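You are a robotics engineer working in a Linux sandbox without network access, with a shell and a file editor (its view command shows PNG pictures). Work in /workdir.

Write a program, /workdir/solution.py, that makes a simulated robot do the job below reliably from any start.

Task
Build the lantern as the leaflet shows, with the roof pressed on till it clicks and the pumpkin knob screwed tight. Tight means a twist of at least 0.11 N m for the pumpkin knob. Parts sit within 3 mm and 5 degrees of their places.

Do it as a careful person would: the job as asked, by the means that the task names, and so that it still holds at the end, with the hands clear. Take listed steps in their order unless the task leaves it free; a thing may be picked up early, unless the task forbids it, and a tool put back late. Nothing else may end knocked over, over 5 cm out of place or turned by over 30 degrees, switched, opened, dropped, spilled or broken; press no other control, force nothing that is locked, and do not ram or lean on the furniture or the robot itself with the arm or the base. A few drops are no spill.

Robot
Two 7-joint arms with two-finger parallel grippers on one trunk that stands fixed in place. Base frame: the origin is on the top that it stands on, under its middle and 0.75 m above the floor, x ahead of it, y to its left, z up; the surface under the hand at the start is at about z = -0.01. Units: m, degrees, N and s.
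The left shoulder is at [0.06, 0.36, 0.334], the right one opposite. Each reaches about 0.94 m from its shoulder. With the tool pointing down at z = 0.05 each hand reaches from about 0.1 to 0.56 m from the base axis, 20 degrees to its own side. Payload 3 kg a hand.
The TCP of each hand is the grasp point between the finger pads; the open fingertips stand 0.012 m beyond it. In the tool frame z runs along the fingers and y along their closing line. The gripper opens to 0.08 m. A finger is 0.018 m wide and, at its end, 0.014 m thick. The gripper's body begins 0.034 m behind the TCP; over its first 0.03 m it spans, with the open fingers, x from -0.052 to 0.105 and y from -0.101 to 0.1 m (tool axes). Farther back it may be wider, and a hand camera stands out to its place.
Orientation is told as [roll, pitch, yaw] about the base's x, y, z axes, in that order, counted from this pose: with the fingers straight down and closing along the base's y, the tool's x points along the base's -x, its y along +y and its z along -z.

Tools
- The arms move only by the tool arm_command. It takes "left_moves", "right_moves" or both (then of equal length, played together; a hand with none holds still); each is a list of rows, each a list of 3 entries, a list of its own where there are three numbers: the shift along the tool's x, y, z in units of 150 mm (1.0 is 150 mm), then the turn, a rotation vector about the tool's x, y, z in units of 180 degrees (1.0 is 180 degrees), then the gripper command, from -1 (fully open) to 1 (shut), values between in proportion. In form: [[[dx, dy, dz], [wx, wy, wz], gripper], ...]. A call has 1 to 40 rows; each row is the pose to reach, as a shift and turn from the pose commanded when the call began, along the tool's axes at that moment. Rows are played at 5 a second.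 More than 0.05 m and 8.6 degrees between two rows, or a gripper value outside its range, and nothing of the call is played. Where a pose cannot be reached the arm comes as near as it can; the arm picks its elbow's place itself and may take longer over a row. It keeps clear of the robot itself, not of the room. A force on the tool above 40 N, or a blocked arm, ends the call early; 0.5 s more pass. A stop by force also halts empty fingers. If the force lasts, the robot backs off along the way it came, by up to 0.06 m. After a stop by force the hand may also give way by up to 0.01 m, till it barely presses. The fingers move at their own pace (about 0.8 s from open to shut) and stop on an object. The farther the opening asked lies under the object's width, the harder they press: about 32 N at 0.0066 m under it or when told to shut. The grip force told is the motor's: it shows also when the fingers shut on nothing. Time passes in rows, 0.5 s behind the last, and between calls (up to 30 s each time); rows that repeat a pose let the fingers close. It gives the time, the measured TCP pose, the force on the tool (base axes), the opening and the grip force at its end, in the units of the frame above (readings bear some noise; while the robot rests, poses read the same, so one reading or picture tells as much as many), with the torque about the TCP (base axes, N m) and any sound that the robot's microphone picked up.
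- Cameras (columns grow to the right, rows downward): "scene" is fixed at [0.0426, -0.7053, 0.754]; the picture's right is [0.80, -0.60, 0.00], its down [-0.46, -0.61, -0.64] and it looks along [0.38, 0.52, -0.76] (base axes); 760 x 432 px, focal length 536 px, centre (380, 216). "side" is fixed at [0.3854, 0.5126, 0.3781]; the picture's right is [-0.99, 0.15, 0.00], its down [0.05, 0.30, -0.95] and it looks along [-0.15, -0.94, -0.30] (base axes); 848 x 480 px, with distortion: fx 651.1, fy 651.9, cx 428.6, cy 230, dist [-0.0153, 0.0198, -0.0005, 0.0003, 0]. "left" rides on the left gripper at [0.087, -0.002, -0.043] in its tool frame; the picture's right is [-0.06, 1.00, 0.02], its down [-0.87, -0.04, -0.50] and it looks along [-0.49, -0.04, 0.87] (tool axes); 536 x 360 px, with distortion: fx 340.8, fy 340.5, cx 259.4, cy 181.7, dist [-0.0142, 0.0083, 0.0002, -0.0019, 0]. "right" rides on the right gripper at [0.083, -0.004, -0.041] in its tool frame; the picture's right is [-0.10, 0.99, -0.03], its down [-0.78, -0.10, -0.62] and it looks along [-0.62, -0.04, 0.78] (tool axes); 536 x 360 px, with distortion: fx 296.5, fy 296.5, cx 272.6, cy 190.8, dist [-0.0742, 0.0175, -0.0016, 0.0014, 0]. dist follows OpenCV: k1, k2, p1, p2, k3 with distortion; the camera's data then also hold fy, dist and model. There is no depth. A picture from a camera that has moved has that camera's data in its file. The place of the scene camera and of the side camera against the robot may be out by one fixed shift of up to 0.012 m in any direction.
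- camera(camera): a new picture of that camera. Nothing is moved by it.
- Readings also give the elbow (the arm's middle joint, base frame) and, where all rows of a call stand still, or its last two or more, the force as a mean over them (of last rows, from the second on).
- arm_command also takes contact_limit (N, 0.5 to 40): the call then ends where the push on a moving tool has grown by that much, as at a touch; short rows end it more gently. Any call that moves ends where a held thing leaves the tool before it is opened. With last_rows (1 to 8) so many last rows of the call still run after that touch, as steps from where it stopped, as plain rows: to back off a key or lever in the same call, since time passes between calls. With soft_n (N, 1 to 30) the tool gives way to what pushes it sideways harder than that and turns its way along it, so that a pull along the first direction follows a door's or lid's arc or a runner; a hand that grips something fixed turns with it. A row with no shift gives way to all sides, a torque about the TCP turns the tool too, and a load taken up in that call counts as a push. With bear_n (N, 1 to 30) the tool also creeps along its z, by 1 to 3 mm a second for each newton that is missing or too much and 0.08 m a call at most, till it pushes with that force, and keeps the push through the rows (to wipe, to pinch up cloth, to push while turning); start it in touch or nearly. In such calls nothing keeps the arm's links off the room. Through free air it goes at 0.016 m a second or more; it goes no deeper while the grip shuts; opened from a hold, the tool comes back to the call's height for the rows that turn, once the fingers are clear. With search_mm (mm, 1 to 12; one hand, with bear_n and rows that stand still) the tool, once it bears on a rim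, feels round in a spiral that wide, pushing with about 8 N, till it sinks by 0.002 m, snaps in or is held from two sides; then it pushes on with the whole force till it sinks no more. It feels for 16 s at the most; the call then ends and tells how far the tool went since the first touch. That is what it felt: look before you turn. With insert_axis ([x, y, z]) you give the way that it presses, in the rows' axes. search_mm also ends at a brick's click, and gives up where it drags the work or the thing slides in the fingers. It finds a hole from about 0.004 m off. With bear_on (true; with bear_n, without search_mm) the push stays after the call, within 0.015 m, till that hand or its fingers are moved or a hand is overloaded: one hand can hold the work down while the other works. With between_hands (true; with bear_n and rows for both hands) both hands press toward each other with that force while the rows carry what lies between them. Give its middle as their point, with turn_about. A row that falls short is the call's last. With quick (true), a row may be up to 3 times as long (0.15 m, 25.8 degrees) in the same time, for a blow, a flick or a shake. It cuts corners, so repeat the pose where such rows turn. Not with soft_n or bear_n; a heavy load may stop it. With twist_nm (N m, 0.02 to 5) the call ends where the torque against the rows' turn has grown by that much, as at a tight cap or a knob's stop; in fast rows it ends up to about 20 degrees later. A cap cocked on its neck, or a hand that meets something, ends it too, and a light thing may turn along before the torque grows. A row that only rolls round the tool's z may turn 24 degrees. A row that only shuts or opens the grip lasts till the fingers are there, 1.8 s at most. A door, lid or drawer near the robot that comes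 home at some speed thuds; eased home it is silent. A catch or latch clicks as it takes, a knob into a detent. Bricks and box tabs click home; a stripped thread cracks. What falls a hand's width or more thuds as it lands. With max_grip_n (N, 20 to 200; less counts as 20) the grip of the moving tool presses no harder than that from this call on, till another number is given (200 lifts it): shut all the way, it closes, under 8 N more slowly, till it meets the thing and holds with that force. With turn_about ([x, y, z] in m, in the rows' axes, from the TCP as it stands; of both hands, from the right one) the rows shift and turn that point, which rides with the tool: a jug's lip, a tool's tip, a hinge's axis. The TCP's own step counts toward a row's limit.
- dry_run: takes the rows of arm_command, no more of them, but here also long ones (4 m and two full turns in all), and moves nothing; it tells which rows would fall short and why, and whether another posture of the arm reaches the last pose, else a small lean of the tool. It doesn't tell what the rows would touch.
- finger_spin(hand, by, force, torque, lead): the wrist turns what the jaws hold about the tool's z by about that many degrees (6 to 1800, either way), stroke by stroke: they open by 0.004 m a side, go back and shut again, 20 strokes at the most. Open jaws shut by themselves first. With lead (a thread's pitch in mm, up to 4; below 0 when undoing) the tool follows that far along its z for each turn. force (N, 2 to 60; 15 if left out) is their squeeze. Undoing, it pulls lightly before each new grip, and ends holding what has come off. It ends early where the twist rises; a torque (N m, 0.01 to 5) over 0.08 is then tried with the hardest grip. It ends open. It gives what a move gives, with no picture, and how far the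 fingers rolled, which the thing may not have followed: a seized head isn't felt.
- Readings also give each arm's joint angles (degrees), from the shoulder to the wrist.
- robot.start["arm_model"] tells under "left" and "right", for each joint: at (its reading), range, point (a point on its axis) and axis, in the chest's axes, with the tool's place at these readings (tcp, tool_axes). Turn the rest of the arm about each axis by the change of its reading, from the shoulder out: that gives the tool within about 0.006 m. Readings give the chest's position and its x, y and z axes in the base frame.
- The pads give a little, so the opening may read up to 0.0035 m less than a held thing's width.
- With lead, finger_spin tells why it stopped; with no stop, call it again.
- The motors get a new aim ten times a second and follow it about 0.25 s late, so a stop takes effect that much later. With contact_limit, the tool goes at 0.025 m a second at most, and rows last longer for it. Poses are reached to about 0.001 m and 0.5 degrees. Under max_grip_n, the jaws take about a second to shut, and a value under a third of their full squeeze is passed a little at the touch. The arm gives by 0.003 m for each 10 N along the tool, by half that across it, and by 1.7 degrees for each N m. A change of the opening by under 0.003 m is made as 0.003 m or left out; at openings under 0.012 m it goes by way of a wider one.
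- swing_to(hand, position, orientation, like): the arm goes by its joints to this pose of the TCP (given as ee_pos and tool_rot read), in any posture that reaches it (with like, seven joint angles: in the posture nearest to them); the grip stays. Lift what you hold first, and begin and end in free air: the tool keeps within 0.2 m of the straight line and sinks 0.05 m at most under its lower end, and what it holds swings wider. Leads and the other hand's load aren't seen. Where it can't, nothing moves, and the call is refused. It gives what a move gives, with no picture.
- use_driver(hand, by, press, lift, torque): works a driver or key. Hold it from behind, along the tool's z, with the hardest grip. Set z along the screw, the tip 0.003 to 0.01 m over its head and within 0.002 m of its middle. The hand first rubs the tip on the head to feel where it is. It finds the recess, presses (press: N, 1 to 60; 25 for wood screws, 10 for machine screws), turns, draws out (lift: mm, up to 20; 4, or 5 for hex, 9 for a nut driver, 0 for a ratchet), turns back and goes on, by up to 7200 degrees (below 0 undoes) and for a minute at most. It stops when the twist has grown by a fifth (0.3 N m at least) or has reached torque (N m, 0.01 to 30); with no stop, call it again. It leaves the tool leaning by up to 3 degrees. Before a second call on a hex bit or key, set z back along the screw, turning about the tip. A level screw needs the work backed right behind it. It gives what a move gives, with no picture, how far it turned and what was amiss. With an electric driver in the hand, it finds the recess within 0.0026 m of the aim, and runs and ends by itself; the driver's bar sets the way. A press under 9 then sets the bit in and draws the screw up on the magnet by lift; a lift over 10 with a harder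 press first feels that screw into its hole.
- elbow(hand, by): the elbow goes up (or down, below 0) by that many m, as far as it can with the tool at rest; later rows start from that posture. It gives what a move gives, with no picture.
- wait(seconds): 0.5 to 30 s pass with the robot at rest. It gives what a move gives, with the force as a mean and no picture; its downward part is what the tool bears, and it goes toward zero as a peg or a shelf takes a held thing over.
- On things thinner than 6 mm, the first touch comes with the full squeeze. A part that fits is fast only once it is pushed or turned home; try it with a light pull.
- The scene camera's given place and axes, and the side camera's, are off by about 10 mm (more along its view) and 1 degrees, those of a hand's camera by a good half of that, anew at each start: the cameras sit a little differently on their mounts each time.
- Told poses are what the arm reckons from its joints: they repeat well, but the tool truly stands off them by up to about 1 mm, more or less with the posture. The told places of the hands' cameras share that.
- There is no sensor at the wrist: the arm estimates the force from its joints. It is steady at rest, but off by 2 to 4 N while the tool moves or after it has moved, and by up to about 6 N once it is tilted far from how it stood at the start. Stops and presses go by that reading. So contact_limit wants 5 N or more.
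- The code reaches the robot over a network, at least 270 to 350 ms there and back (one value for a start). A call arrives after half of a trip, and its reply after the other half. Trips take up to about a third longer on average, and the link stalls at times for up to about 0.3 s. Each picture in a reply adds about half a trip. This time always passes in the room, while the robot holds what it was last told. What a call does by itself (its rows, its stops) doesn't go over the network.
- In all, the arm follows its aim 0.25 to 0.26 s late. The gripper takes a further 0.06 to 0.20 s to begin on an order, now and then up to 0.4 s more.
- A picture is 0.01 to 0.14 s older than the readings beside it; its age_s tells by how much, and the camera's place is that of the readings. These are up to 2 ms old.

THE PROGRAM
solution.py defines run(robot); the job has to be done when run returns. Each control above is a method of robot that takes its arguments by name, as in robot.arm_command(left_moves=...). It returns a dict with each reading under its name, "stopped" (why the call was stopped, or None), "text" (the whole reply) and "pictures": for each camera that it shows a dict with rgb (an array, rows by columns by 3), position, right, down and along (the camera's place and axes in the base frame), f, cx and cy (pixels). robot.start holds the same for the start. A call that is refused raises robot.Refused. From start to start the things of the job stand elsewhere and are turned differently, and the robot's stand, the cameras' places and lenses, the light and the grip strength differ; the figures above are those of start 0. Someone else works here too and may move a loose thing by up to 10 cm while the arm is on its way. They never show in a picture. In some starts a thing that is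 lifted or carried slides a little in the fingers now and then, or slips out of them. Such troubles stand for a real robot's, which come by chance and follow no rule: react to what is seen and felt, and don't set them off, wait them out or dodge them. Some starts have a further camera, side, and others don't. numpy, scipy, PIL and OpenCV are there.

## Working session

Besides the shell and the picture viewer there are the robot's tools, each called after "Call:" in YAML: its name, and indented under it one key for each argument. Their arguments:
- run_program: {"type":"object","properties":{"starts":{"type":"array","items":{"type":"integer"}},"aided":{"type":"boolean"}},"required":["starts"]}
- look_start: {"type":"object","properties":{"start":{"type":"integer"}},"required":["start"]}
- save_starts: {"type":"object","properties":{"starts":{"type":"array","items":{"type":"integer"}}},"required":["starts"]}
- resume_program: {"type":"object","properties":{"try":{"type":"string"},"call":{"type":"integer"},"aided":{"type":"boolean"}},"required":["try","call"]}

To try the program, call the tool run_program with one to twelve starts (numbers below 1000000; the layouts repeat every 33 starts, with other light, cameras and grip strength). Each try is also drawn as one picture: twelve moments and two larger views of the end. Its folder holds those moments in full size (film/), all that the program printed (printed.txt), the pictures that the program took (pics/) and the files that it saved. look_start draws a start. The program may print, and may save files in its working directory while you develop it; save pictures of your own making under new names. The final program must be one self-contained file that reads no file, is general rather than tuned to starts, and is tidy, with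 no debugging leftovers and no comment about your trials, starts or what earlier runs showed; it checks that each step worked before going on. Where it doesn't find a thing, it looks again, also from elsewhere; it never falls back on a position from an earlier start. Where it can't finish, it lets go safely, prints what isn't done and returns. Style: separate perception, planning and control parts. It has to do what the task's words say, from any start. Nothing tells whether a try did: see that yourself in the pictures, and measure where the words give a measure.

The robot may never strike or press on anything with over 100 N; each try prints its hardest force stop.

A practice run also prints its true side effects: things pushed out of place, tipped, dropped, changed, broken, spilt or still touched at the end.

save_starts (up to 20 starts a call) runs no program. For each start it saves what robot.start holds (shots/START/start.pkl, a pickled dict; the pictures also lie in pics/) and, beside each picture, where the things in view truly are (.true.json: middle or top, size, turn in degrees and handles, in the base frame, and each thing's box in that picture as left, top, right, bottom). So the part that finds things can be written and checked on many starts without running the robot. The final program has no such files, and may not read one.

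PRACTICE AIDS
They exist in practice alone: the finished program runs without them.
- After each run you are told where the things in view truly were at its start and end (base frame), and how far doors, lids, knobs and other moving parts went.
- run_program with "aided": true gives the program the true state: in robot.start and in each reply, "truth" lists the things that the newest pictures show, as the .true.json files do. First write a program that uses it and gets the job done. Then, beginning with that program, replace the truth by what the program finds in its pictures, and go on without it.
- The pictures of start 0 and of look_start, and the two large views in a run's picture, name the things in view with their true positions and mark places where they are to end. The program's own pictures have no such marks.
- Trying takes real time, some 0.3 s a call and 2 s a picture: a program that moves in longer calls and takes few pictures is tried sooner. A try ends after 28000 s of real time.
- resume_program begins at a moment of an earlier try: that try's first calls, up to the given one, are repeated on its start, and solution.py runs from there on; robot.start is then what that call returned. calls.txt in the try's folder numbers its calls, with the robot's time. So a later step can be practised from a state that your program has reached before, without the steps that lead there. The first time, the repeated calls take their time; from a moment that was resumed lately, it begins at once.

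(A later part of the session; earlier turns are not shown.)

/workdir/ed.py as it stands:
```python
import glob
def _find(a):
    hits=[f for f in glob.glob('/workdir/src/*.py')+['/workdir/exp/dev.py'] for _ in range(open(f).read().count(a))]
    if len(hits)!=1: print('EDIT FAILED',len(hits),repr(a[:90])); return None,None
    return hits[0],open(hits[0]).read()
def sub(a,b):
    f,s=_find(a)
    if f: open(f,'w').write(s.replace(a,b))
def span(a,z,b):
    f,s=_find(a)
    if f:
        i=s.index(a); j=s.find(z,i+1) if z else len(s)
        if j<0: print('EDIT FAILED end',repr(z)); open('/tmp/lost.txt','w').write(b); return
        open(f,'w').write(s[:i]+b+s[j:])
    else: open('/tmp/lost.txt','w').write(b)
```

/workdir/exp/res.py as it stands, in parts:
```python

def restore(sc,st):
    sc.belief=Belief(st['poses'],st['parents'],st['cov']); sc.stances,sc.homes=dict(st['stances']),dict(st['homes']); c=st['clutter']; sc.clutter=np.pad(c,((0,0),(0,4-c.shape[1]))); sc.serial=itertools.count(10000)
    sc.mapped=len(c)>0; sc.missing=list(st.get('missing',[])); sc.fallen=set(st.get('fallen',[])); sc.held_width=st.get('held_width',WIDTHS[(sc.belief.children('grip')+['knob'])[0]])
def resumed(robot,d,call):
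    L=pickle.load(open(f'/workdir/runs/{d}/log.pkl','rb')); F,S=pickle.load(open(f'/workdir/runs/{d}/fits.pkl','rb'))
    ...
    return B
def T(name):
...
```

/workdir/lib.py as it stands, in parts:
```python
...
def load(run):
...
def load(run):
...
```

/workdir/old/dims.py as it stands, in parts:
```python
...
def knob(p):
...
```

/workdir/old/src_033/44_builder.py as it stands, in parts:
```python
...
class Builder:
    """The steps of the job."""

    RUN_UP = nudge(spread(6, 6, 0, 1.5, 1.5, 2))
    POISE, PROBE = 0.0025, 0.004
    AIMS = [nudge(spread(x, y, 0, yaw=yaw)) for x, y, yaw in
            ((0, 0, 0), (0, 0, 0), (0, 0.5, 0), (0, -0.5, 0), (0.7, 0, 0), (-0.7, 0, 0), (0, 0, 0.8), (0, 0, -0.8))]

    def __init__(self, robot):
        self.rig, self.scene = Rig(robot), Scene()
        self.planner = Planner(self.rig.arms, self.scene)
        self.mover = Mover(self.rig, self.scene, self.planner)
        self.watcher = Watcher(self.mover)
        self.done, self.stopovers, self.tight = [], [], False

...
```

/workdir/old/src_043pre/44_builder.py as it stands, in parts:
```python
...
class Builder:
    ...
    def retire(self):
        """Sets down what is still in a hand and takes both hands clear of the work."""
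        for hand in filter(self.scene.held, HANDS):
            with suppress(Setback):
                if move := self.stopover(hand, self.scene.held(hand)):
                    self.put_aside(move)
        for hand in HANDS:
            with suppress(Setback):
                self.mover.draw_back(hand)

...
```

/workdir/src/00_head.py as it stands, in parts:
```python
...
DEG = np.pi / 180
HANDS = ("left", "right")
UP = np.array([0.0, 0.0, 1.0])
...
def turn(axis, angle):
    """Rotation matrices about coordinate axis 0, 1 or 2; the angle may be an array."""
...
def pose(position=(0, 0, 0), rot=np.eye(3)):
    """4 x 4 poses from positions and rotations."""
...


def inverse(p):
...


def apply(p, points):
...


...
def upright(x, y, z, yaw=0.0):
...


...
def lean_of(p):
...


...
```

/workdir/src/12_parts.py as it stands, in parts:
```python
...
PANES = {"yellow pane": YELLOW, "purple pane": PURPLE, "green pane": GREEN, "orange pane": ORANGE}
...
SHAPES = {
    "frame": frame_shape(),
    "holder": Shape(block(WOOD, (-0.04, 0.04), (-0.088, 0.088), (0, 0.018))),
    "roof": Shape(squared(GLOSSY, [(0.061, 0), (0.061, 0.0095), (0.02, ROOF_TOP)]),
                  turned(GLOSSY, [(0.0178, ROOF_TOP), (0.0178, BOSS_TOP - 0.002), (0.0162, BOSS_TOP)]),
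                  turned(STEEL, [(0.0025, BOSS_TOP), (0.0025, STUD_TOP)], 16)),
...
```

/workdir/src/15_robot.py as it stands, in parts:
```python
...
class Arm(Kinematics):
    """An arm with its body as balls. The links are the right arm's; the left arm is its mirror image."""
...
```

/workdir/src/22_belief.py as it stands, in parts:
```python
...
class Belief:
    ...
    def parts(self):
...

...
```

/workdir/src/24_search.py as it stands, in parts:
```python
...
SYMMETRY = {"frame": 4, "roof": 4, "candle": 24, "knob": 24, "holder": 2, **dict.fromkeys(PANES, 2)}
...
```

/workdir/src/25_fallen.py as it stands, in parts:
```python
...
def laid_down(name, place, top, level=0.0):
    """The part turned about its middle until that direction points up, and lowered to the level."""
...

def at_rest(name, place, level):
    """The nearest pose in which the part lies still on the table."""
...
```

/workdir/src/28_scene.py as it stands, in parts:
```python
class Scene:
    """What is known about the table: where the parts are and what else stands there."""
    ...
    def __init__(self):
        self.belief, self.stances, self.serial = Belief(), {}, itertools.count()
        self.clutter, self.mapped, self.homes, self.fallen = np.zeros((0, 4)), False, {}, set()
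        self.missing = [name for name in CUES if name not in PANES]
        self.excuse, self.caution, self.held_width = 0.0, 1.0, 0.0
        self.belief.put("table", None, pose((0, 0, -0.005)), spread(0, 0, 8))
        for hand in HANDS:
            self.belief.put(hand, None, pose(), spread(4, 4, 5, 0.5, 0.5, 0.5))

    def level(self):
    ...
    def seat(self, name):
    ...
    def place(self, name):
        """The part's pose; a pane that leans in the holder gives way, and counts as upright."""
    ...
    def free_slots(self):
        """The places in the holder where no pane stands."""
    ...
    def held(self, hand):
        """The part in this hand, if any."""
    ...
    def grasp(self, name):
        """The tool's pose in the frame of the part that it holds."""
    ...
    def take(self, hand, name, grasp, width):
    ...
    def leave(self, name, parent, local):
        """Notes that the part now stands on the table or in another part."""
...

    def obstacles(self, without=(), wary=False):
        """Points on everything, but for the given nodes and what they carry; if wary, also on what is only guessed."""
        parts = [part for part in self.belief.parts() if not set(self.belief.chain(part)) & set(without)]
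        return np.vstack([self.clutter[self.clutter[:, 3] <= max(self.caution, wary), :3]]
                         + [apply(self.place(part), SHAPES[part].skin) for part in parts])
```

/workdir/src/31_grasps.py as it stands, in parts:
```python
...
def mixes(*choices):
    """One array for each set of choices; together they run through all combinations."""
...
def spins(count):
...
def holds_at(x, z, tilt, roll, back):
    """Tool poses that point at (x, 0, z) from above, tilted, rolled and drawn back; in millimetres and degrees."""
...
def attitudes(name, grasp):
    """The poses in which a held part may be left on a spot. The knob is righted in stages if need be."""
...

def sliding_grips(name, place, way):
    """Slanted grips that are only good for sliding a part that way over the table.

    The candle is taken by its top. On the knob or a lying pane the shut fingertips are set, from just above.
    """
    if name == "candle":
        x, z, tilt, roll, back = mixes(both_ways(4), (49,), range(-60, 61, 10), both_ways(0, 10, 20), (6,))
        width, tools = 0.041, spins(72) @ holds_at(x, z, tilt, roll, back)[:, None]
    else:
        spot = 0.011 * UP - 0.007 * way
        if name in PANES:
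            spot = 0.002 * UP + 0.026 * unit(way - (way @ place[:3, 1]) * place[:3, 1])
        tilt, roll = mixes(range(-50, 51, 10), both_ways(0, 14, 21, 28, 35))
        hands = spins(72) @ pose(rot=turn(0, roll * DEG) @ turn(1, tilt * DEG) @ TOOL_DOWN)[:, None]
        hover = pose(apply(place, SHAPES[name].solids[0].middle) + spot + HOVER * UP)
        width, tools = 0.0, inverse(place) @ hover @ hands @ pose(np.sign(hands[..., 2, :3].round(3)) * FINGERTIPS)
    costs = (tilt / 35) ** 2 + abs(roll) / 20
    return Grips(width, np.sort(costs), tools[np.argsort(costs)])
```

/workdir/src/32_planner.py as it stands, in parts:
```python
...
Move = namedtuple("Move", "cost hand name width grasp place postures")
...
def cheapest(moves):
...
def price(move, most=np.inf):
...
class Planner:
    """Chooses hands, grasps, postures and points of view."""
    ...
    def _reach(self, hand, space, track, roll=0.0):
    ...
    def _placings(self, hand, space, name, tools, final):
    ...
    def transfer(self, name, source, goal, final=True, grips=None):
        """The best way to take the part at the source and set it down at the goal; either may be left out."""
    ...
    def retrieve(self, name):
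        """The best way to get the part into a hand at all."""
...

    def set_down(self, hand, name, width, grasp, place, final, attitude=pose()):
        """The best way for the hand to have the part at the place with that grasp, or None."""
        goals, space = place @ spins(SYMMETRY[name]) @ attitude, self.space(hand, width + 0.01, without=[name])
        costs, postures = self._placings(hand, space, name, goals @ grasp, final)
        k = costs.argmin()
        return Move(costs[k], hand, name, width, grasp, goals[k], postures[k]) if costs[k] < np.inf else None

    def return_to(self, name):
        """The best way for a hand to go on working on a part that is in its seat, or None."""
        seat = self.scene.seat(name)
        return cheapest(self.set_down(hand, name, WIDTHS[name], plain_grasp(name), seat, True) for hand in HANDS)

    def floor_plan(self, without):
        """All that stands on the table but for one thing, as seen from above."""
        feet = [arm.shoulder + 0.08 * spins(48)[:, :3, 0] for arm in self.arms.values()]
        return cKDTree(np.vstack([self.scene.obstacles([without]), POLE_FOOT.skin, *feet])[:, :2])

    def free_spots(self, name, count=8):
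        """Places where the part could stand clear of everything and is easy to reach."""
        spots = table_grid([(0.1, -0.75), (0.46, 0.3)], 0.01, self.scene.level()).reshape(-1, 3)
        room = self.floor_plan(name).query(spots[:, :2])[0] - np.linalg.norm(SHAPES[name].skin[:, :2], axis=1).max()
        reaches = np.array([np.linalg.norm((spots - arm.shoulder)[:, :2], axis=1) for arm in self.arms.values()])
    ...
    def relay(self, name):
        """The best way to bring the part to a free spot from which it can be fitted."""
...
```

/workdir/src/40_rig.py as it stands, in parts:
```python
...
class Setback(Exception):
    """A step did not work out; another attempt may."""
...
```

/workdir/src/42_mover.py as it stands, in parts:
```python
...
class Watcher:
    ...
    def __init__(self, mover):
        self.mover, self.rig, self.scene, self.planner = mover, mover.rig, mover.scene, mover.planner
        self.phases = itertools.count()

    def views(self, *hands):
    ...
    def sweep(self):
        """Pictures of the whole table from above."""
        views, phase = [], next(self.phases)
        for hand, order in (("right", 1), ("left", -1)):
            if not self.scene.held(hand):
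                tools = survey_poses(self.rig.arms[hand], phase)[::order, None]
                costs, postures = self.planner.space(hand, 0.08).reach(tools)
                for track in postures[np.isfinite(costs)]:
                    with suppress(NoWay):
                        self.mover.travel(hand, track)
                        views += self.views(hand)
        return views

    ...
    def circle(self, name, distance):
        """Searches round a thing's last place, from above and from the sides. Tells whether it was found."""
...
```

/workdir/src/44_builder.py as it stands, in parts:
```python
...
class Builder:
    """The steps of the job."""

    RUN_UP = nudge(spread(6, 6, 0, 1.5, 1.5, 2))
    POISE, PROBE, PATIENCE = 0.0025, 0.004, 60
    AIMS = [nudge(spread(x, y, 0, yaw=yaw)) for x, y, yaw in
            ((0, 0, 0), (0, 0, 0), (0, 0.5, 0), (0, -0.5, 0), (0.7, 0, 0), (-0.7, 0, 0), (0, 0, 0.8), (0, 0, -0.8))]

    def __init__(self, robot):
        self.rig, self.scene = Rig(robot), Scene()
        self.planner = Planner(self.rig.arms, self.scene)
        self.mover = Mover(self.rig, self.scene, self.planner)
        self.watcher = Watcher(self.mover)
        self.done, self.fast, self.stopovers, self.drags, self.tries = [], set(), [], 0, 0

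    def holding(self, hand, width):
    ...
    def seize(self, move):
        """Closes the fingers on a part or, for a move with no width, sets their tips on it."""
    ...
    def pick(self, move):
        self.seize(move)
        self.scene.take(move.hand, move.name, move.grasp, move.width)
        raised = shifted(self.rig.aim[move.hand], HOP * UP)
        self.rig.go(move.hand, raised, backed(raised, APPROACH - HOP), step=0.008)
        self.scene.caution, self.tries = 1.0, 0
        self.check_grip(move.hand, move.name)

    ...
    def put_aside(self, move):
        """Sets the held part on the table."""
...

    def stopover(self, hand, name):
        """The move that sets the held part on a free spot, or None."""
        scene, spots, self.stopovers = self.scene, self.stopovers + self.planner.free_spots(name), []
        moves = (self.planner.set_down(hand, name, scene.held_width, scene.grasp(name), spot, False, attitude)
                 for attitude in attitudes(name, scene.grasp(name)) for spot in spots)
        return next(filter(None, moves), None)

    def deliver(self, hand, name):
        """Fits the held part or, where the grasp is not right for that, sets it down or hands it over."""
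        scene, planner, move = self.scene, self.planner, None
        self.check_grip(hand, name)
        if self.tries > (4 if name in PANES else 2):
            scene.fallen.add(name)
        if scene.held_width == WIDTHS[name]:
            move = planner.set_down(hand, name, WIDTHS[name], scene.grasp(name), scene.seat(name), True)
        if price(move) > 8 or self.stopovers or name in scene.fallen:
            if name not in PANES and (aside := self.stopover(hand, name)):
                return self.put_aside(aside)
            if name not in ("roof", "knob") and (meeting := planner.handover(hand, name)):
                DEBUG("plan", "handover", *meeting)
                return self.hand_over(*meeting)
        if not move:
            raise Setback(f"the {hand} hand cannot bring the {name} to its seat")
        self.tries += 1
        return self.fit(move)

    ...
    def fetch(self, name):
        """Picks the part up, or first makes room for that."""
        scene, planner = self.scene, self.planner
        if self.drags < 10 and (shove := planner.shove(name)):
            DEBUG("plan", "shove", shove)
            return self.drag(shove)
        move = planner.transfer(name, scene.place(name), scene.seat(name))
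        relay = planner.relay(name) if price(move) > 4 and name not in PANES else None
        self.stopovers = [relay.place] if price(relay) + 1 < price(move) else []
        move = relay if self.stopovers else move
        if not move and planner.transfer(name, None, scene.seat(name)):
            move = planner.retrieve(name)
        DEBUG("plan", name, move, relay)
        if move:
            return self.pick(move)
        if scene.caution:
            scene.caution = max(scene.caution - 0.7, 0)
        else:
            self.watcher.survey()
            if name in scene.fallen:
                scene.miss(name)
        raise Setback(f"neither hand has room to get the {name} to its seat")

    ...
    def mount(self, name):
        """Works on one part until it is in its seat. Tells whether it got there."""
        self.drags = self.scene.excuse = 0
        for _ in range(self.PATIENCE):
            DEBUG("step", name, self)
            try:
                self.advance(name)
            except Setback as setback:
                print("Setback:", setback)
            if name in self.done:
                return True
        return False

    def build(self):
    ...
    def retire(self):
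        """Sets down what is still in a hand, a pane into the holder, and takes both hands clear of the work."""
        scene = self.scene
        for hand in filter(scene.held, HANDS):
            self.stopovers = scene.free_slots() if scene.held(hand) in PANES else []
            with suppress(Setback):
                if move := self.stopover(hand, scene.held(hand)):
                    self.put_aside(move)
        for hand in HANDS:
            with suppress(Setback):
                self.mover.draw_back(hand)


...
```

```bash
cd /workdir; grep "  stroke" runs/048_start260/printed.txt | tail -4; echo; sed -n '/^STEP knob/,$p' runs/048_start256/printed.txt | grep -v "camera\|  update" | cut -c1-210 | grep -v "swing_to.*dq [0-9] F.* $" | head -48
```

```text
  stroke [-0.22] -0.0 -0.08
  stroke [-0.29] -0.0 -0.08
  stroke [-0.36] -0.0 -0.07
  stroke [-0.42] -5.2 0.15

STEP knob at 376 cpu 52
  PLAN knob [('right', 'knob', 6.2, 30, [1.0, 3.0, 21.0], [-0.3, -0.7, -0.6], [68, 20, -1, -165, -1, 132, -10]), ('right', 'knob', 6.2, 30, [1.0, 3.0, 21.0], [-0.3, -0.7, -0.6], [68, 20, -1, -165, -1, 132, -10]
  #377 arm_command right 616.0 [0.3744, -0.41, 0.1414] [-75.2, 34.8, -168.8] q [-19  20 -18 142  51  95  65]  F [2.4, 0.2, 2.3] 0.11 g 0.043 0.0 
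  #385 dry_run right {}
  #386 arm_command right 632.7 [0.119, -0.2243, 0.0359] [12.8, 51.3, 85.1] q [ 66  16   2 162  -2  54 -10]  F [0.2, -1.4, -0.8] -0.25 g 0.043 0.1 
  #389 arm_command right 636.7 [0.111, -0.2474, 0.0184] [12.8, 51.3, 85.1] q [ 65  20   1 165  -3  48  -9]  F [1.8, -2.0, 0.0] -0.17 g 0.043 0.1 
  #390 arm_command right 638.1 [0.111, -0.2472, 0.0184] [12.8, 51.3, 85.1] q [ 65  20   1 165  -3  48  -9]  F [2.0, -2.0, 0.4] -0.18 g 0.03 44.0 
  #391 arm_command right 641.3 [0.1306, -0.1957, 0.0759] [12.8, 51.3, 85.1] q [ 65   9   3 159  -2  64 -10]  F [0.4, -1.9, -1.2] -0.18 g 0.03 43.5 
STEP knob at 391 cpu 111
  #392 swing_to right 643.1 [0.1577, -0.1526, 0.0732] [9.5, 44.7, 77.5] q [ 62  10   3 155   0  60  -9] dq 20 F [0.1, -1.5, -2.0] -0.14 g 0.0 34.2 {'stopped': 'stopped (right hand): the held thing left the tool
Setback: a swing fell short: stopped (right hand): the held thing left the tool; the commanded pose is now the measured one
STEP knob at 392 cpu 112
SLIP knob [ 158. -153.   52.]
  truth [{'name': 'pumpkin knob', 'centre': [-0.003, -0.109, 0.01], 'size': [0.031, 0.031, 0.029], 'yaw': 31.0, 'tilt': 142, 'foot_top_z': [-0.015, 0.035]}]
  #395 arm_command right 647.6 [0.1568, -0.1538, 0.0735] [9.7, 44.9, 77.6] q [ 62  10   3 155   0  60  -9]  F [-0.1, -1.3, -1.0] -0.2 g 0.043 0.0 
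Setback: the knob slipped out of the fingers
STEP knob at 395 cpu 112
  #396 arm_command right 649.1 [0.1567, -0.1542, 0.0929] [9.6, 44.8, 77.6] q [ 61   6   3 156   0  64  -9]  F [1.3, -1.8, -0.4] -0.34 g 0.043 0.0 
  find knob [0.79 0.79 0.74 0.71]
  # swing_to REFUSED it found no way there; nothing moved
  #413 swing_to right 679.4 [0.011, -0.4102, 0.8285] [-22.6, -56.8, -133.1] q [ 69 -51 -21  98  88 161 -73] dq 85 F [1.6, -1.5, 1.7] -0.41 g 0.043 0.1 
  find knob [0.89 0.89 0.89 0.8 ]
STEP knob at 417 cpu 117
  PLAN knob [None, None]
Setback: neither hand has room to get the knob to its seat
STEP knob at 417 cpu 173
  PLAN knob [None, None]
Setback: neither hand has room to get the knob to its seat
STEP knob at 417 cpu 229
  PLAN shove [('left', 'knob', 2.0, 0, [9.0, 4.0, -21.0], [-0.9, -0.2, 0.4], [-65, 31, -25, -128, -21, 136, 167])]
  #418 arm_command left 717.4 [0.4911, 0.3603, 0.539] [0.1, -5.1, 0.0] q [  0 -25   0 115   0  85   0]  F [1.0, 0.6, -0.3] 0.0 g 0.0 33.7 
  #427 dry_run left {}
  #428 arm_command left 740.4 [-0.0014, -0.1169, 0.0698] [16.7, -28.8, 116.7] q [  61   28   28  128   19   47 -166]  F [-0.3, 0.0, 2.4] -0.26 g 0.0 33.7 
  #431 arm_command left 744.7 [-0.0154, -0.1081, 0.0444] [16.7, -28.9, 116.1] q [  64   31   27  129   20   44 -167]  F [3.1, 0.7, 1.1] -0.27 g 0.0 33.7 
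  #432 arm_command left 745.9 [-0.0155, -0.108, 0.0443] [16.7, -28.8, 116.2] q [  64   31   27  129   20   44 -167]  F [3.2, 0.7, 1.0] -0.27 g 0.0 33.5 
  #433 arm_command left 747.5 [-0.0156, -0.1079, 0.0431] [16.7, -28.8, 116.2] q [  64   31   27  129   20   43 -167]  F [2.8, 0.8, 0.8] -0.23 g 0.0 34.6 
  #434 arm_command left 749.1 [-0.0154, -0.108, 0.0423] [16.7, -28.8, 116.2] q [  64   32   27  128   20   43 -167]  F [0.6, 0.9, 1.3] -0.33 g 0.0 34.2 
  #435 arm_command left 750.7 [-0.0155, -0.1081, 0.0414] [16.7, -28.8, 116.2] q [  64   32   27  128   20   43 -167]  F [0.7, 1.1, 2.5] -0.26 g 0.0 34.0 
  #436 arm_command left 752.3 [-0.0155, -0.1082, 0.0413] [16.7, -28.8, 116.2] q [  64   32   27  128   20   43 -167]  F [0.4, 1.7, 5.0] -0.26 g 0.0 34.3 
  #437 arm_command left 757.5 [0.0406, -0.1311, 0.0396] [16.7, -28.8, 116.2] q [  60   34   24  123   16   48 -169]  F [-0.1, -0.2, 0.4] -0.3 g 0.0 34.2 
  #438 arm_command left 758.7 [0.0405, -0.1311, 0.0397] [16.7, -28.8, 116.2] q [  60   34   24  123   16   48 -169]  F [-0.1, -0.3, 0.4] -0.3 g 0.0 34.3 
  #439 arm_command left 760.9 [0.061, -0.1432, 0.0929] [16.7, -28.7, 116.3] q [  59   28   24  121   17   56 -169]  F [1.2, 0.6, 0.6] -0.35 g 0.0 33.9 
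STEP knob at 439 cpu 333
  find knob [0.87 0.87 0.78 0.78]
  find knob [0.93 0.93 0.93 0.84]
STEP knob at 454 cpu 337
  PLAN knob [('left', 'knob', 14.2, 30, [-1.0, 0.0, 8.0], [0.2, 0.0, 1.0], [-62, 38, -21, -124, -38, 131, -33]), None]
  #455 arm_command left 816.2 [0.0643, -0.136, 0.11] [24.1, 12.8, 54.7] q [104  19 -21 130  45  50 100]  F [1.2, 0.1, -0.1] -0.19 g 0.0428 0.0 
```

```bash
cd /workdir && sed -n '/^STEP knob/,$p' runs/048_start280/printed.txt | grep "^STEP\|^Setback\|PLAN\|  find\|stopped" | sed 's/Setback: neither hand.*/NOROOM/; s/ cpu .*//' | cut -c1-135 | tr '\n' '|' | sed 's/STEP knob at /\n/g' | cut -c1-330
```

```text
543|  PLAN knob [None, None]|NOROOM|
543|  PLAN knob [None, None]|NOROOM|
543|  PLAN knob [None, None]|NOROOM|
614|  PLAN knob [None, None]|NOROOM|
683|  PLAN knob [None, None]|NOROOM|
750|  PLAN shove [('right', 'knob', 7.2, 0, [-2.0, -6.0, 47.0], [-0.7, -0.3, -0.6], [-46, 11, 17, -172, -52, 128, -127])]|
771|  find knob [0.76 0.74 0.69 0.67]|  find knob [0.65 0.61 0.59 0.59]|
788|  PLAN knob [None, None]|NOROOM|
788|  PLAN knob [None, None]|NOROOM|
788|  PLAN shove [('right', 'knob', 5.6, 0, [34.0, -5.0, 18.0], [-0.5, -0.7, -0.5], [-46, 11, 23, -172, -37, 128, -127])]|Setback: the knob has shifted|
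800|  PLAN shove [('right', 'knob', 5.8, 0, [34.0, -5.0, 11.0], [-0.6, -0.7, -0.4], [-45, 11, 21, -172, -37, 128, -127])]|
816|  find knob [0.78 0.76 0.67 0.66]|  find knob [0.88 0.87 0.87 0.78]|
834|  PLAN knob [None, None]|NOROOM|
834|  PLAN knob [None, None]|NOROOM|
834|  PLAN shove [('right', 'knob', 5.9, 0, [13.0, -1.0, -19.0], [-1.0, -0.2, 0.1], [-42, 11, 20, -171, -30, 129, -127])]|Setback: the right hand did not get hold of the knob|
847|  find knob [0.86 0.86 0.86 0.79]|  find knob [0.88 0.86 0.86 0.83]|
862|  PLAN shove [('right', 'knob', 7.3, 0, [14.0, -0.0, -18.0], [-0.9, -0.3, 0.0], [-17, 16, -6, -166, -13, 124, 41])]|
881|  find knob [0.83 0.83 0.75 0.75]|  find knob [0.95 0.94 0.94 0.84]|
898|  PLAN knob [None, None]|NOROOM|
898|  PLAN knob [None, None]|NOROOM|
898|  PLAN shove [('right', 'knob', 3.8, 0, [27.0, -3.0, -9.0], [0.1, 0.1, 1.0], [78, 67, -69, -168, 70, 95, -7])]|  #916 arm_command right 1742.4 [0.1682, -0.4343, 0.042] [-30.8, 26.1, -79.8] q [ 76  62 -69 168  69  80  -5]  F [0.8, 0.9, 2.7] 0.16 g|
918|  find knob [0.89 0.89 0.89 0.79]|  find knob [0.93 0.93 0.93 0.85]|
936|  PLAN knob [None, None]|NOROOM|
936|  PLAN knob [None, None]|NOROOM|
936|  PLAN shove [('right', 'knob', 3.9, 0, [28.0, 4.0, -8.0], [0.0, -0.1, 1.0], [91, 66, -67, -170, 70, 100, 5])]|
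954|  find knob [0.87 0.87 0.79 0.77]|  find knob [0.94 0.93 0.93 0.85]|
970|  PLAN knob [None, None]|NOROOM|
970|  PLAN knob [None, None]|NOROOM|
970|  PLAN shove [('right', 'knob', 3.5, 0, [26.0, -5.0, -10.0], [0.1, 0.0, 1.0], [82, 75, -68, -167, 73, 90, -11])]|
989|  find knob [0.78 0.74 0.72 0.67]|  find knob [0.77 0.71 0.68 0.68]|
1008|  PLAN knob [None, None]|NOROOM|
1008|  PLAN knob [None, None]|NOROOM|
1008|  PLAN knob [('right', 'knob', 6.8, 30, [5.0, 1.0, 13.0], [-1.0, -0.3, -0.0], [15, 27, -3, -164, 129, 190, 77]), None]|
1022|
1045|  find knob [0.79 0.79 0.78 0.73]|  find knob [0.76 0.7  0.42 0.27]|
1058|  PLAN knob [('left', 'knob', 2.4, 30, [5.0, -0.0, 14.0], [-1.0, 0.0, -0.2], [-64, 38, 4, -116, 4, 149, 59]), None]|
1072|
1080|  find knob [0.88 0.87 0.87 0.79]|  find knob [0.88 0.87 0.76 0.75]|
1092|  PLAN knob [('left', 'knob', 1.2, 30, [5.0, -0.0, 15.0], [-0.9, 0.0, -0.3], [-58, 36, -1, -121, -1, 157, 72]), None]|
1103|
1111|  find knob [0.83 0.83 0.83 0.75]|  find knob [0.89 0.87 0.79 0.79]|
1123|  PLAN knob [('left', 'knob', 1.2, 30, [5.0, -0.0, 15.0], [-0.9, 0.0, -0.3], [-58, 36, -1, -120, 0, 156, 77]), None]|
1134|
1142|  find knob [0.8  0.78 0.78 0.74]|  find knob [0.86 0.83 0.77 0.76]|
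1154|  PLAN knob [('left', 'knob', 1.2, 30, [5.0, -0.0, 15.0], [-0.9, 0.0, -0.3], [-56, 36, -2, -120, -2, 157, 78]), None]|
1165|
1173|  find knob [0.83 0.8  0.8  0.74]|  find knob [0.86 0.85 0.75 0.74]|
1185|  PLAN knob [('left', 'knob', 0.9, 30, [4.0, -0.0, 16.0], [-0.9, 0.0, -0.5], [-63, 36, 4, -119, 3, 154, 73]), None]|
1196|
1204|  find knob [0.84 0.84 0.76 0.76]|  find knob [0.9  0.89 0.89 0.8 ]|
1217|  PLAN knob [('left', 'knob', 1.0, 30, [4.0, -0.0, 16.0], [-0.9, 0.0, -0.5], [-64, 36, 5, -119, 5, 154, 71]), None]|
1228|
1236|  find knob [0.8  0.79 0.7  0.68]|  find knob [0.85 0.84 0.77 0.77]|
1249|  PLAN knob [('left', 'knob', 0.9, 30, [4.0, -0.0, 16.0], [-0.9, 0.0, -0.5], [-63, 36, 4, -119, 3, 153, 73]), None]|
1260|
1268|  find knob [0.81 0.8  0.77 0.76]|  find knob [0.87 0.86 0.85 0.77]|
1281|  PLAN knob [('left', 'knob', 0.9, 30, [4.0, -0.0, 16.0], [-0.9, 0.0, -0.5], [-63, 36, 4, -119, 4, 154, 71]), None]|
1292|
1300|  find knob [0.83 0.83 0.8  0.74]|  find knob [0.88 0.87 0.79 0.78]|
1313|  PLAN knob [('left', 'knob', 0.9, 30, [4.0, -0.0, 16.0], [-0.9, 0.0, -0.5], [-63, 36, 4, -119, 3, 153, 73]), None]|
```

```bash
cd /workdir && sed -n '/^STEP knob at 454/,$p' runs/048_start256/printed.txt | grep -v "camera\|swing_to" | cut -c1-200 | head -14; echo; grep "stopped" runs/048_start280/printed.txt | cut -c1-330; grep "#91[0-7] " runs/048_start280/printed.txt | cut -c1-150; echo; sed -n '/^STEP knob at 1249/,/^STEP knob at 1281/p' runs/048_start280/printed.txt | grep "arm_command" | cut -c1-150; python3 tr.py 48_280 knob 1000 1340 | tail -32 | cut -c1-170
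```

```text
STEP knob at 454 cpu 337
  PLAN knob [('left', 'knob', 14.2, 30, [-1.0, 0.0, 8.0], [0.2, 0.0, 1.0], [-62, 38, -21, -124, -38, 131, -33]), None]
  #455 arm_command left 816.2 [0.0643, -0.136, 0.11] [24.1, 12.8, 54.7] q [104  19 -21 130  45  50 100]  F [1.2, 0.1, -0.1] -0.19 g 0.0428 0.0 
  update *knob=39/40~1
  #460 dry_run left {}
  #461 arm_command left 825.3 [0.0391, -0.1224, 0.0359] [0.7, 45.2, -15.3] q [ 60  35  21 124  36  52  34]  F [3.6, -0.3, 0.4] -0.51 g 0.0428 0.0 
  update *knob=52/54~2
  #464 arm_command left 829.4 [0.0183, -0.1163, 0.015] [0.6, 44.1, -15.3] q [ 61  37  22 125  37  47  34]  F [3.6, 0.8, 1.0] -0.28 g 0.0428 0.1 
  #465 arm_command left 831.0 [0.0184, -0.1162, 0.015] [0.7, 44.1, -15.3] q [ 61  37  22 125  37  47  34]  F [3.6, 0.8, 1.0] -0.28 g 0.0295 43.7 
  #466 arm_command left 834.3 [0.0652, -0.1301, 0.0804] [0.6, 44.1, -15.3] q [ 58  30  21 123  34  57  37]  F [1.6, 0.7, 0.7] -0.46 g 0.0295 44.2 
STEP knob at 466 cpu 363
Setback: the left hand cannot bring the knob to its seat
STEP knob at 466 cpu 364
Setback: the left hand cannot bring the knob to its seat

  #916 arm_command right 1742.4 [0.1682, -0.4343, 0.042] [-30.8, 26.1, -79.8] q [ 76  62 -69 168  69  80  -5]  F [0.8, 0.9, 2.7] 0.16 g 0.0 0.2 {'stopped': 'stopped in row 3 (right hand): the force on the tool passed its limit at 40 N (the readings are from after the stop); the commanded pose is now the measured one', 'stopped i
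  #910 arm_command right 1733.5 [0.164, -0.4361, 0.0452] [-31.2, 26.1, -80.0] q [ 76  62 -69 169  68  80  -6]  F [0.8, -0.9, -1.4] -0.01 g 0.0 21.8 
  #911 arm_command right 1734.6 [0.1641, -0.4361, 0.0453] [-31.1, 26.0, -80.0] q [ 76  62 -69 169  68  80  -6]  F [0.8, -0.8, -1.3] -0.01 g 0.0 22.0 
  #912 arm_command right 1736.2 [0.1642, -0.4359, 0.0442] [-31.2, 26.0, -80.0] q [ 76  62 -69 169  68  80  -6]  F [0.3, -1.1, -1.6] -0.03 g 0.0 22.2 
  #913 arm_command right 1737.8 [0.164, -0.4361, 0.0431] [-31.2, 26.0, -80.0] q [ 76  62 -69 169  69  80  -6]  F [0.1, -1.5, -1.0] -0.05 g 0.0 21.7 
  #914 arm_command right 1739.4 [0.1644, -0.4361, 0.0422] [-31.1, 26.0, -80.0] q [ 76  62 -68 168  69  80  -6]  F [0.1, -1.4, -0.8] 0.0 g 0.0 22.3 
  #915 arm_command right 1741.0 [0.1646, -0.4361, 0.0418] [-31.1, 26.1, -79.9] q [ 75  62 -68 168  69  80  -6]  F [0.2, -1.2, 2.5] -0.02 g 0.0 21.8 
  #916 arm_command right 1742.4 [0.1682, -0.4343, 0.042] [-30.8, 26.1, -79.8] q [ 76  62 -69 168  69  80  -5]  F [0.8, 0.9, 2.7] 0.16 g 0.0 0.2 {'stop
  #917 arm_command right 1743.6 [0.1683, -0.4343, 0.0419] [-30.8, 26.1, -79.8] q [ 76  62 -69 168  69  80  -5]  F [0.6, 0.8, 2.4] 0.16 g 0.0 0.0 

  #1250 arm_command left 2578.9 [0.3638, -0.1299, 0.1304] [1.4, -0.4, -139.7] q [ 55  21   3 123  -2  34 -80]  F [0.1, -2.8, 1.3] -0.02 g 0.0427 0.1 
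  #1255 arm_command left 2585.8 [0.3592, -0.1298, 0.049] [-0.3, 3.8, -136.3] q [ 61  32  -2 120  -6  29 -72]  F [-0.4, -0.9, 0.7] 0.09 g 0.0427 0.1 
  #1258 arm_command left 2590.0 [0.3607, -0.1286, 0.0184] [-0.7, 4.8, -135.8] q [ 61  36  -2 118  -7  27 -70]  F [-0.3, -2.3, -0.6] 0.16 g 0.0427 0.0 
  #1259 arm_command left 2591.9 [0.3607, -0.1287, 0.0186] [-0.7, 4.8, -135.8] q [ 61  36  -2 118  -7  27 -70]  F [-0.3, -2.3, -0.6] 0.15 g 0.0298 27.8
  #1260 arm_command left 2595.2 [0.3566, -0.133, 0.1033] [-0.7, 4.8, -135.8] q [ 62  25  -3 120  -6  36 -71]  F [-0.8, -1.3, -0.6] -0.04 g 0.0298 28.0
  #1265 arm_command left 2601.4 [0.3594, -0.1298, 0.024] [-0.1, 8.9, -135.1] q [ 67  36  -7 118  -9  29 -66]  F [-0.4, -1.0, 1.2] 0.19 g 0.0298 27.4 
  #1266 arm_command left 2603.6 [0.3594, -0.1299, 0.02] [-0.1, 8.9, -135.1] q [ 67  37  -7 118  -9  29 -66]  F [-0.4, -1.9, 0.5] 0.18 g 0.0298 28.0 
  #1267 arm_command left 2605.0 [0.3594, -0.1299, 0.02] [-0.1, 8.9, -135.1] q [ 67  37  -7 118  -9  29 -66]  F [-0.5, -2.0, 0.7] 0.18 g 0.0428 0.0 
  #1268 arm_command left 2607.2 [0.3544, -0.1341, 0.0796] [-0.1, 8.9, -135.1] q [ 67  29  -7 119  -9  35 -66]  F [-0.6, -1.9, 1.3] -0.06 g 0.0428 0.1 
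  #1269 arm_command left 2608.5 [0.3546, -0.1344, 0.0888] [-0.1, 8.9, -135.1] q [ 67  28  -7 120  -9  36 -66]  F [0.0, -2.0, 0.6] 0.09 g 0.0428 0.0 
48_280 knob @1000 [ 192 -439   12] t90 @1041 [ 359 -131   55] t75 @1049 [ 359 -137   12] t90 @1076 [ 360 -131   56] t73 @1083 [ 356 -128   12] t69 @1107 [ 359 -132   56] 
```

```bash
cd /workdir && cat > lib2.py <<'EOF'
import glob,json,pickle,sys,time
exec(''.join(open(f).read() for f in sorted(glob.glob('/workdir/src/*.py')))); exec(open('/workdir/exp/res.py').read())
np.set_printoptions(suppress=True,linewidth=200,precision=3)
def DEBUG(*a): pass
def state(d,call):
    L=pickle.load(open(f'/workdir/runs/{d}/log.pkl','rb')); F,S=pickle.load(open(f'/workdir/runs/{d}/fits.pkl','rb'))
    arms={h:Arm(h,L[0][2]) for h in HANDS}; sc=Scene(); restore(sc,[s for s in S if s[0]<=call][-1][2]); return L,sc,Planner(arms,sc)
def planmap(sc,marks=()):
    im=np.full((480,900,3),255,np.uint8)
    def px(p): return int((0.5-p[1])*600),int((0.7-p[0])*600)
    for c in sc.clutter[np.argsort(-sc.clutter[:,3])]: cv2.circle(im,px(c),2,(0,0,0) if c[3]==0 else (0,160,255) if c[3]<0.5 else (200,200,120),-1)
    for part in sc.belief.parts():
        for p in apply(sc.place(part),SHAPES[part].skin): cv2.circle(im,px(p),1,(0,160,0),-1)
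    for m in marks: cv2.circle(im,px(m),8,(0,0,255),2)
    for y in (.36,-.36): cv2.circle(im,px((.06,y)),48,(255,0,0),1)
    return im
EOF
cat > t40.py <<'EOF'
exec(open('lib2.py').read()); ims=[]
for d,n in (('048_start256',466),('048_start280',1249)):
    L,sc,P=state(d,n); sp=P.free_spots('knob'); print(d,[s[:2,3] for s in sp]); ims.append(planmap(sc,[s[:3,3] for s in sp]))
    if sc.held('left'):
        g=sc.grasp('knob'); print(g)
        for a in attitudes('knob',g): print((a@g)[2],[round(price(P.set_down('left','knob',.03,g,s,False,a)),1) for s in sp])
    else:
        print(sc.place('knob')); print(price(P.transfer('knob',sc.place('knob'),None)))
        for s in sp: print(price(P.transfer('knob',s,sc.seat('knob'))),price(P.transfer('knob',sc.place('knob'),s,False)))
cv2.imwrite('v/a.png',np.vstack(ims))
EOF
python3 t40.py
```

```text
048_start256 [array([ 0.16, -0.03]), array([ 0.23, -0.06]), array([ 0.3 , -0.09]), array([ 0.35, -0.04]), array([ 0.39, -0.1 ]), array([0.16, 0.04]), array([ 0.28, -0.01]), array([0.35, 0.23])]
[[ 0.985  0.     0.174 -0.001]
 [ 0.     1.     0.    -0.   ]
 [-0.174  0.     0.985  0.008]
 [ 0.     0.     0.     1.   ]]
[-0.174  0.     0.985  0.008] [inf, inf, inf, inf, inf, inf, inf, inf]
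[-0.982  0.     0.191  0.015] [inf, inf, inf, inf, inf, inf, inf, inf]
[-1.     0.     0.01   0.016] [inf, inf, inf, inf, inf, inf, inf, inf]
[-0.985  0.    -0.171  0.017] [inf, inf, inf, inf, inf, inf, inf, inf]
[-0.938  0.    -0.347  0.018] [inf, inf, inf, inf, inf, inf, inf, inf]
[-0.86   0.    -0.511  0.019] [inf, inf, inf, inf, inf, inf, inf, inf]
[-0.753  0.    -0.658  0.019] [inf, inf, inf, inf, inf, inf, inf, inf]
[-0.622  0.    -0.783  0.018] [inf, inf, inf, inf, inf, inf, inf, inf]
[-0.469  0.    -0.883  0.019] [inf, inf, inf, inf, inf, inf, inf, inf]
048_start280 [array([ 0.36, -0.13]), array([ 0.37, -0.2 ]), array([ 0.21, -0.1 ]), array([0.44, 0.12]), array([ 0.13, -0.09]), array([0.39, 0.07]), array([0.12, 0.08]), array([0.12, 0.01])]
[[ 0.318 -0.693 -0.647  0.369]
 [ 0.297  0.721 -0.626 -0.12 ]
 [ 0.9    0.007  0.435  0.008]
 [ 0.     0.     0.     1.   ]]
2.784637494397707
0.18993193853449492 inf
inf inf
0.925262758311302 inf
inf inf
0.6645654936784136 inf
1.8253710335905988 inf
3.4032874164415428 inf
inf inf
```

View /workdir/v/a.png

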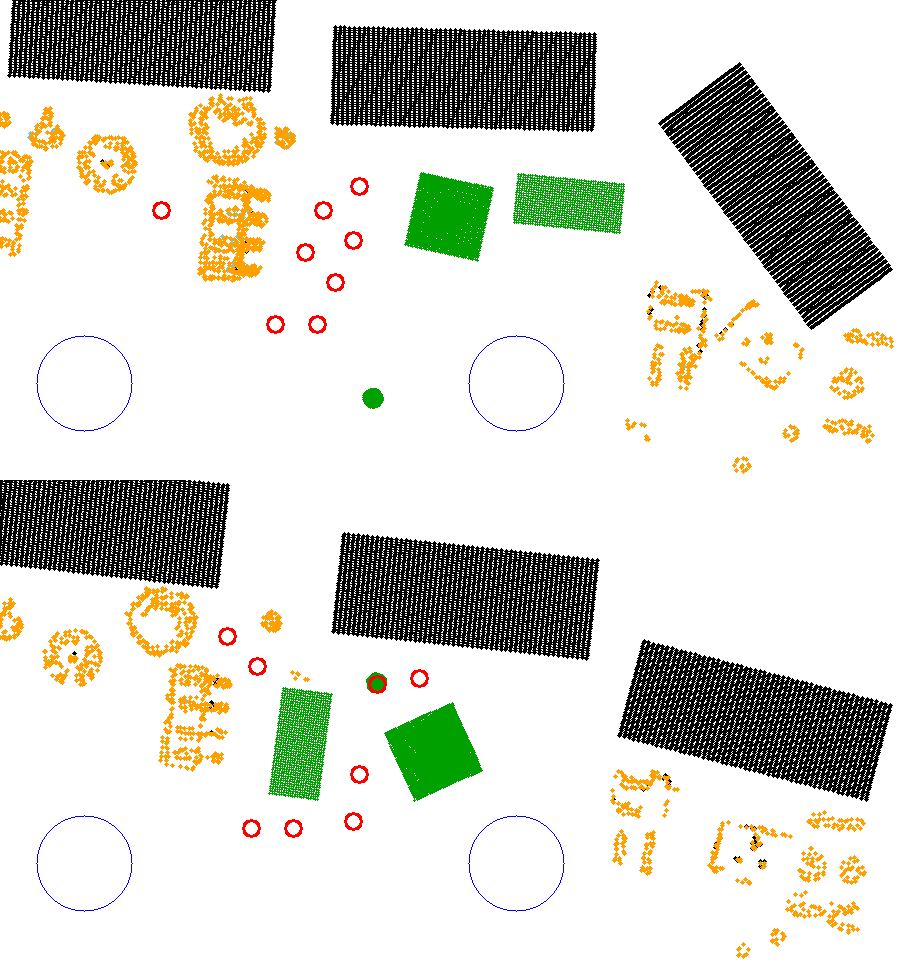

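```bash
cd /workdir && grep -n "^def lean_of" -A3 src/*.py; grep -n "^def upright" -A3 src/*.py; cat > /tmp/e.py <<'EOF'
from ed import *
sub('''def sliding_grips(name, place, way):''','''def righting_grip(knob):
    """The tool's pose for taking up a knob that lies like this, so that it can be set down more upright."""
    bearing = np.arctan2(knob[1, 2], knob[0, 2])
    return upright(*apply(knob, 0.013 * UP), bearing + np.pi) @ holds_at(*mixes((0,), (0,), (-17,), (0,), (5,)))[0]


def sliding_grips(name, place, way):''')
span('''    def set_down(self, hand''','''    def return_to''','''    def set_down(self, hand, name, width, grasp, place, final, attitude=pose()):
        """The best way for the hand to have the part at the place with that grasp, or None."""
        turns, space = place @ spins(SYMMETRY[name]), self.space(hand, width + 0.01, without=[name])
        goals = turns @ attitude
        costs, postures = self._placings(hand, space, name, goals @ grasp, final)
        if name == "knob" and lean_of(attitude) > DEG:
            costs += 3 * self._reach(hand, space, [turns @ righting_grip(attitude)])[0].clip(0, 6)
        k = costs.argmin()
        return Move(costs[k], hand, name, width, grasp, goals[k], postures[k]) if costs[k] < np.inf else None

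    def stopover(self, hand, spots, choices):
        """The move that sets the held part on a spot, in the first of the attitudes that will do; or None."""
        scene, name = self.scene, self.scene.held(hand)
        for attitude in choices:
            moves = filter(None, (self.set_down(hand, name, scene.held_width, scene.grasp(name), spot, False, attitude)
                                  for spot in spots))
            if move := cheapest(moves) if lean_of(attitude) > DEG else next(moves, None):
                return move
        return None

''')
span('''    def stopover(self, hand, name):''','''    def deliver''','''    def unload(self, hand):
        """Sets down a part that cannot be fitted: a pane in the holder, anything else as it lay before."""
        scene, planner, name = self.scene, self.planner, self.scene.held(hand)
        move = (planner.stopover(hand, scene.free_slots() if name in PANES else [], [pose()])
                or planner.stopover(hand, planner.free_spots(name), [laid_down(name, pose(), self.upper_side)]))
        if move:
            scene.fallen.add(name)
            self.put_aside(move)
        else:
            scene.dare_more()

''')
sub('''            if name not in PANES and (aside := self.stopover(hand, name)):
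''','''            spots, self.stopovers = [] if name in PANES else self.stopovers + planner.free_spots(name), []
            if aside := planner.stopover(hand, spots, attitudes(name, scene.grasp(name))):
''')
sub('''        if not move:
            raise Setback(f"the {hand} hand cannot bring''','''        if not move:
            self.unload(hand)
            raise Setback(f"the {hand} hand cannot bring''')
sub('''            scene.caution = max(scene.caution - 0.7, 0)
''','''            scene.dare_more()
''')
sub('''    def obstacles(self, without=(), wary=False):''','''    def dare_more(self):
        """Stops counting the next most doubtful class of clutter as an obstacle."""
        self.caution = max(self.caution - 0.7, 0)

    def obstacles(self, without=(), wary=False):''')
sub('''        self.seize(move)
        self.scene.take(move.hand''','''        self.seize(move)
        self.upper_side = self.scene.place(move.name)[2, :3]
        self.scene.take(move.hand''')
sub('''        self.done, self.fast, self.stopovers, self.drags, self.tries = [], set(), [], 0, 0
''','''        self.done, self.fast, self.drags, self.tries = [], set(), 0, 0
        self.stopovers, self.upper_side = [], UP
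''')
span('''        """Sets down what is still in a hand, a pane''','''        for hand in HANDS:
            with suppress(Setback):
                self.mover.draw_back''','''        """Sets down what is still in a hand and takes both hands clear of the work."""
        for hand in filter(self.scene.held, 3 * HANDS):
            with suppress(Setback):
                self.unload(hand)
''')
sub('''    POISE, PROBE, PATIENCE = 0.0025, 0.004, 60
''','''    POISE, PROBE = 0.0025, 0.004
    MOST_STEPS, MOST_SWEEPS = 140, 25  # for each part, and for the whole job
''')
sub('''        for _ in range(self.PATIENCE):''','''        for _ in range(self.MOST_STEPS):''')
sub('''            if name in self.done:
                return True
        return False
''','''            if name in self.done or self.watcher.sweeps >= self.MOST_SWEEPS:
                break
        return name in self.done
''')
sub('''        self.phases = itertools.count()
''','''        self.sweeps = 0
''')
sub('''        views, phase = [], next(self.phases)
''','''        views, phase = [], self.sweeps
        self.sweeps += 1
''')
EOF
PYTHONPATH=. python3 /tmp/e.py; cat > t41.py <<'EOF'
exec(open('lib2.py').read())
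def settle(place,sc): 
    p=at_rest('knob',place,sc.level()); return p@pose(rot=turn(2,np.arctan2(p[2,1],p[2,0])))
for d,n in (('048_start256',466),('048_start280',1260),('048_start280',1022)):
    L,sc,P=state(d,n); hand=next(filter(sc.held,HANDS)); top=np.array([np.sin(142*DEG),0,np.cos(142*DEG)]); print(d,n)
    for it in range(5):
        t=time.time(); g=sc.grasp('knob'); m=P.stopover(hand,P.free_spots('knob'),attitudes('knob',g)) or P.stopover(hand,P.free_spots('knob'),[laid_down('knob',pose(),top)])
        if not m: print('stuck'); break
        p=settle(m.place,sc); print(' down',hand,round(m.cost,1),m.place[:3,3],m.place[:3,2],(righting_grip(p)[:3,[0,2]].T).ravel(),round(time.time()-t,1))
        sc.leave('knob','table',inverse(sc.belief.place('table'))@p); top=p[2,:3]
        if lean_of(p)<.1: print(' upright'); break
        r=P.relay('knob')
        if r: print(' relay',r.hand,round(r.cost,1)); break
        r=P.retrieve('knob'); print(' pick',r.hand,round(r.cost,1),r.grasp[:3,2]); hand=r.hand; sc.take(hand,'knob',r.grasp,r.width)
EOF
python3 t41.py
```

```text
src/00_head.py:113:def lean_of(p):
src/00_head.py-114-    return np.arccos(np.clip(p[2, 2], -1, 1))
src/00_head.py-115-
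src/00_head.py-116-
src/00_head.py:98:def upright(x, y, z, yaw=0.0):
src/00_head.py-99-    return pose((x, y, z), turn(2, yaw))
src/00_head.py-100-
src/00_head.py-101-
048_start256 466
 down left 2.1 [ 0.224 -0.066  0.021] [ 0.435  0.435 -0.788] [ 0.676  0.676 -0.292 -0.207 -0.207 -0.956] 3.3
 pick left 3.2 [-0.766  0.     0.643]
 down left 2.0 [ 0.221 -0.069  0.011] [0.695 0.695 0.183] [ 0.676  0.676 -0.292 -0.207 -0.207 -0.956] 0.9
 relay right 4.2
048_start280 1260
 down left 1.5 [ 0.13  -0.078  0.007] [-0.    -0.934  0.358] [-0.    -0.956 -0.292  0.     0.292 -0.956] 0.5
 relay left 5.7
048_start280 1022
 down right 18.5 [0.126 0.091 0.007] [-0.467 -0.809  0.358] [-0.554 -0.779 -0.292  0.169  0.238 -0.956] 0.5
 pick right 2.0 [-0.985  0.    -0.174]
 down right 8.2 [ 0.13  -0.078  0.007] [-0.    -0.934  0.358] [-0.    -0.956 -0.292  0.     0.292 -0.956] 0.5
 relay left 5.7
```

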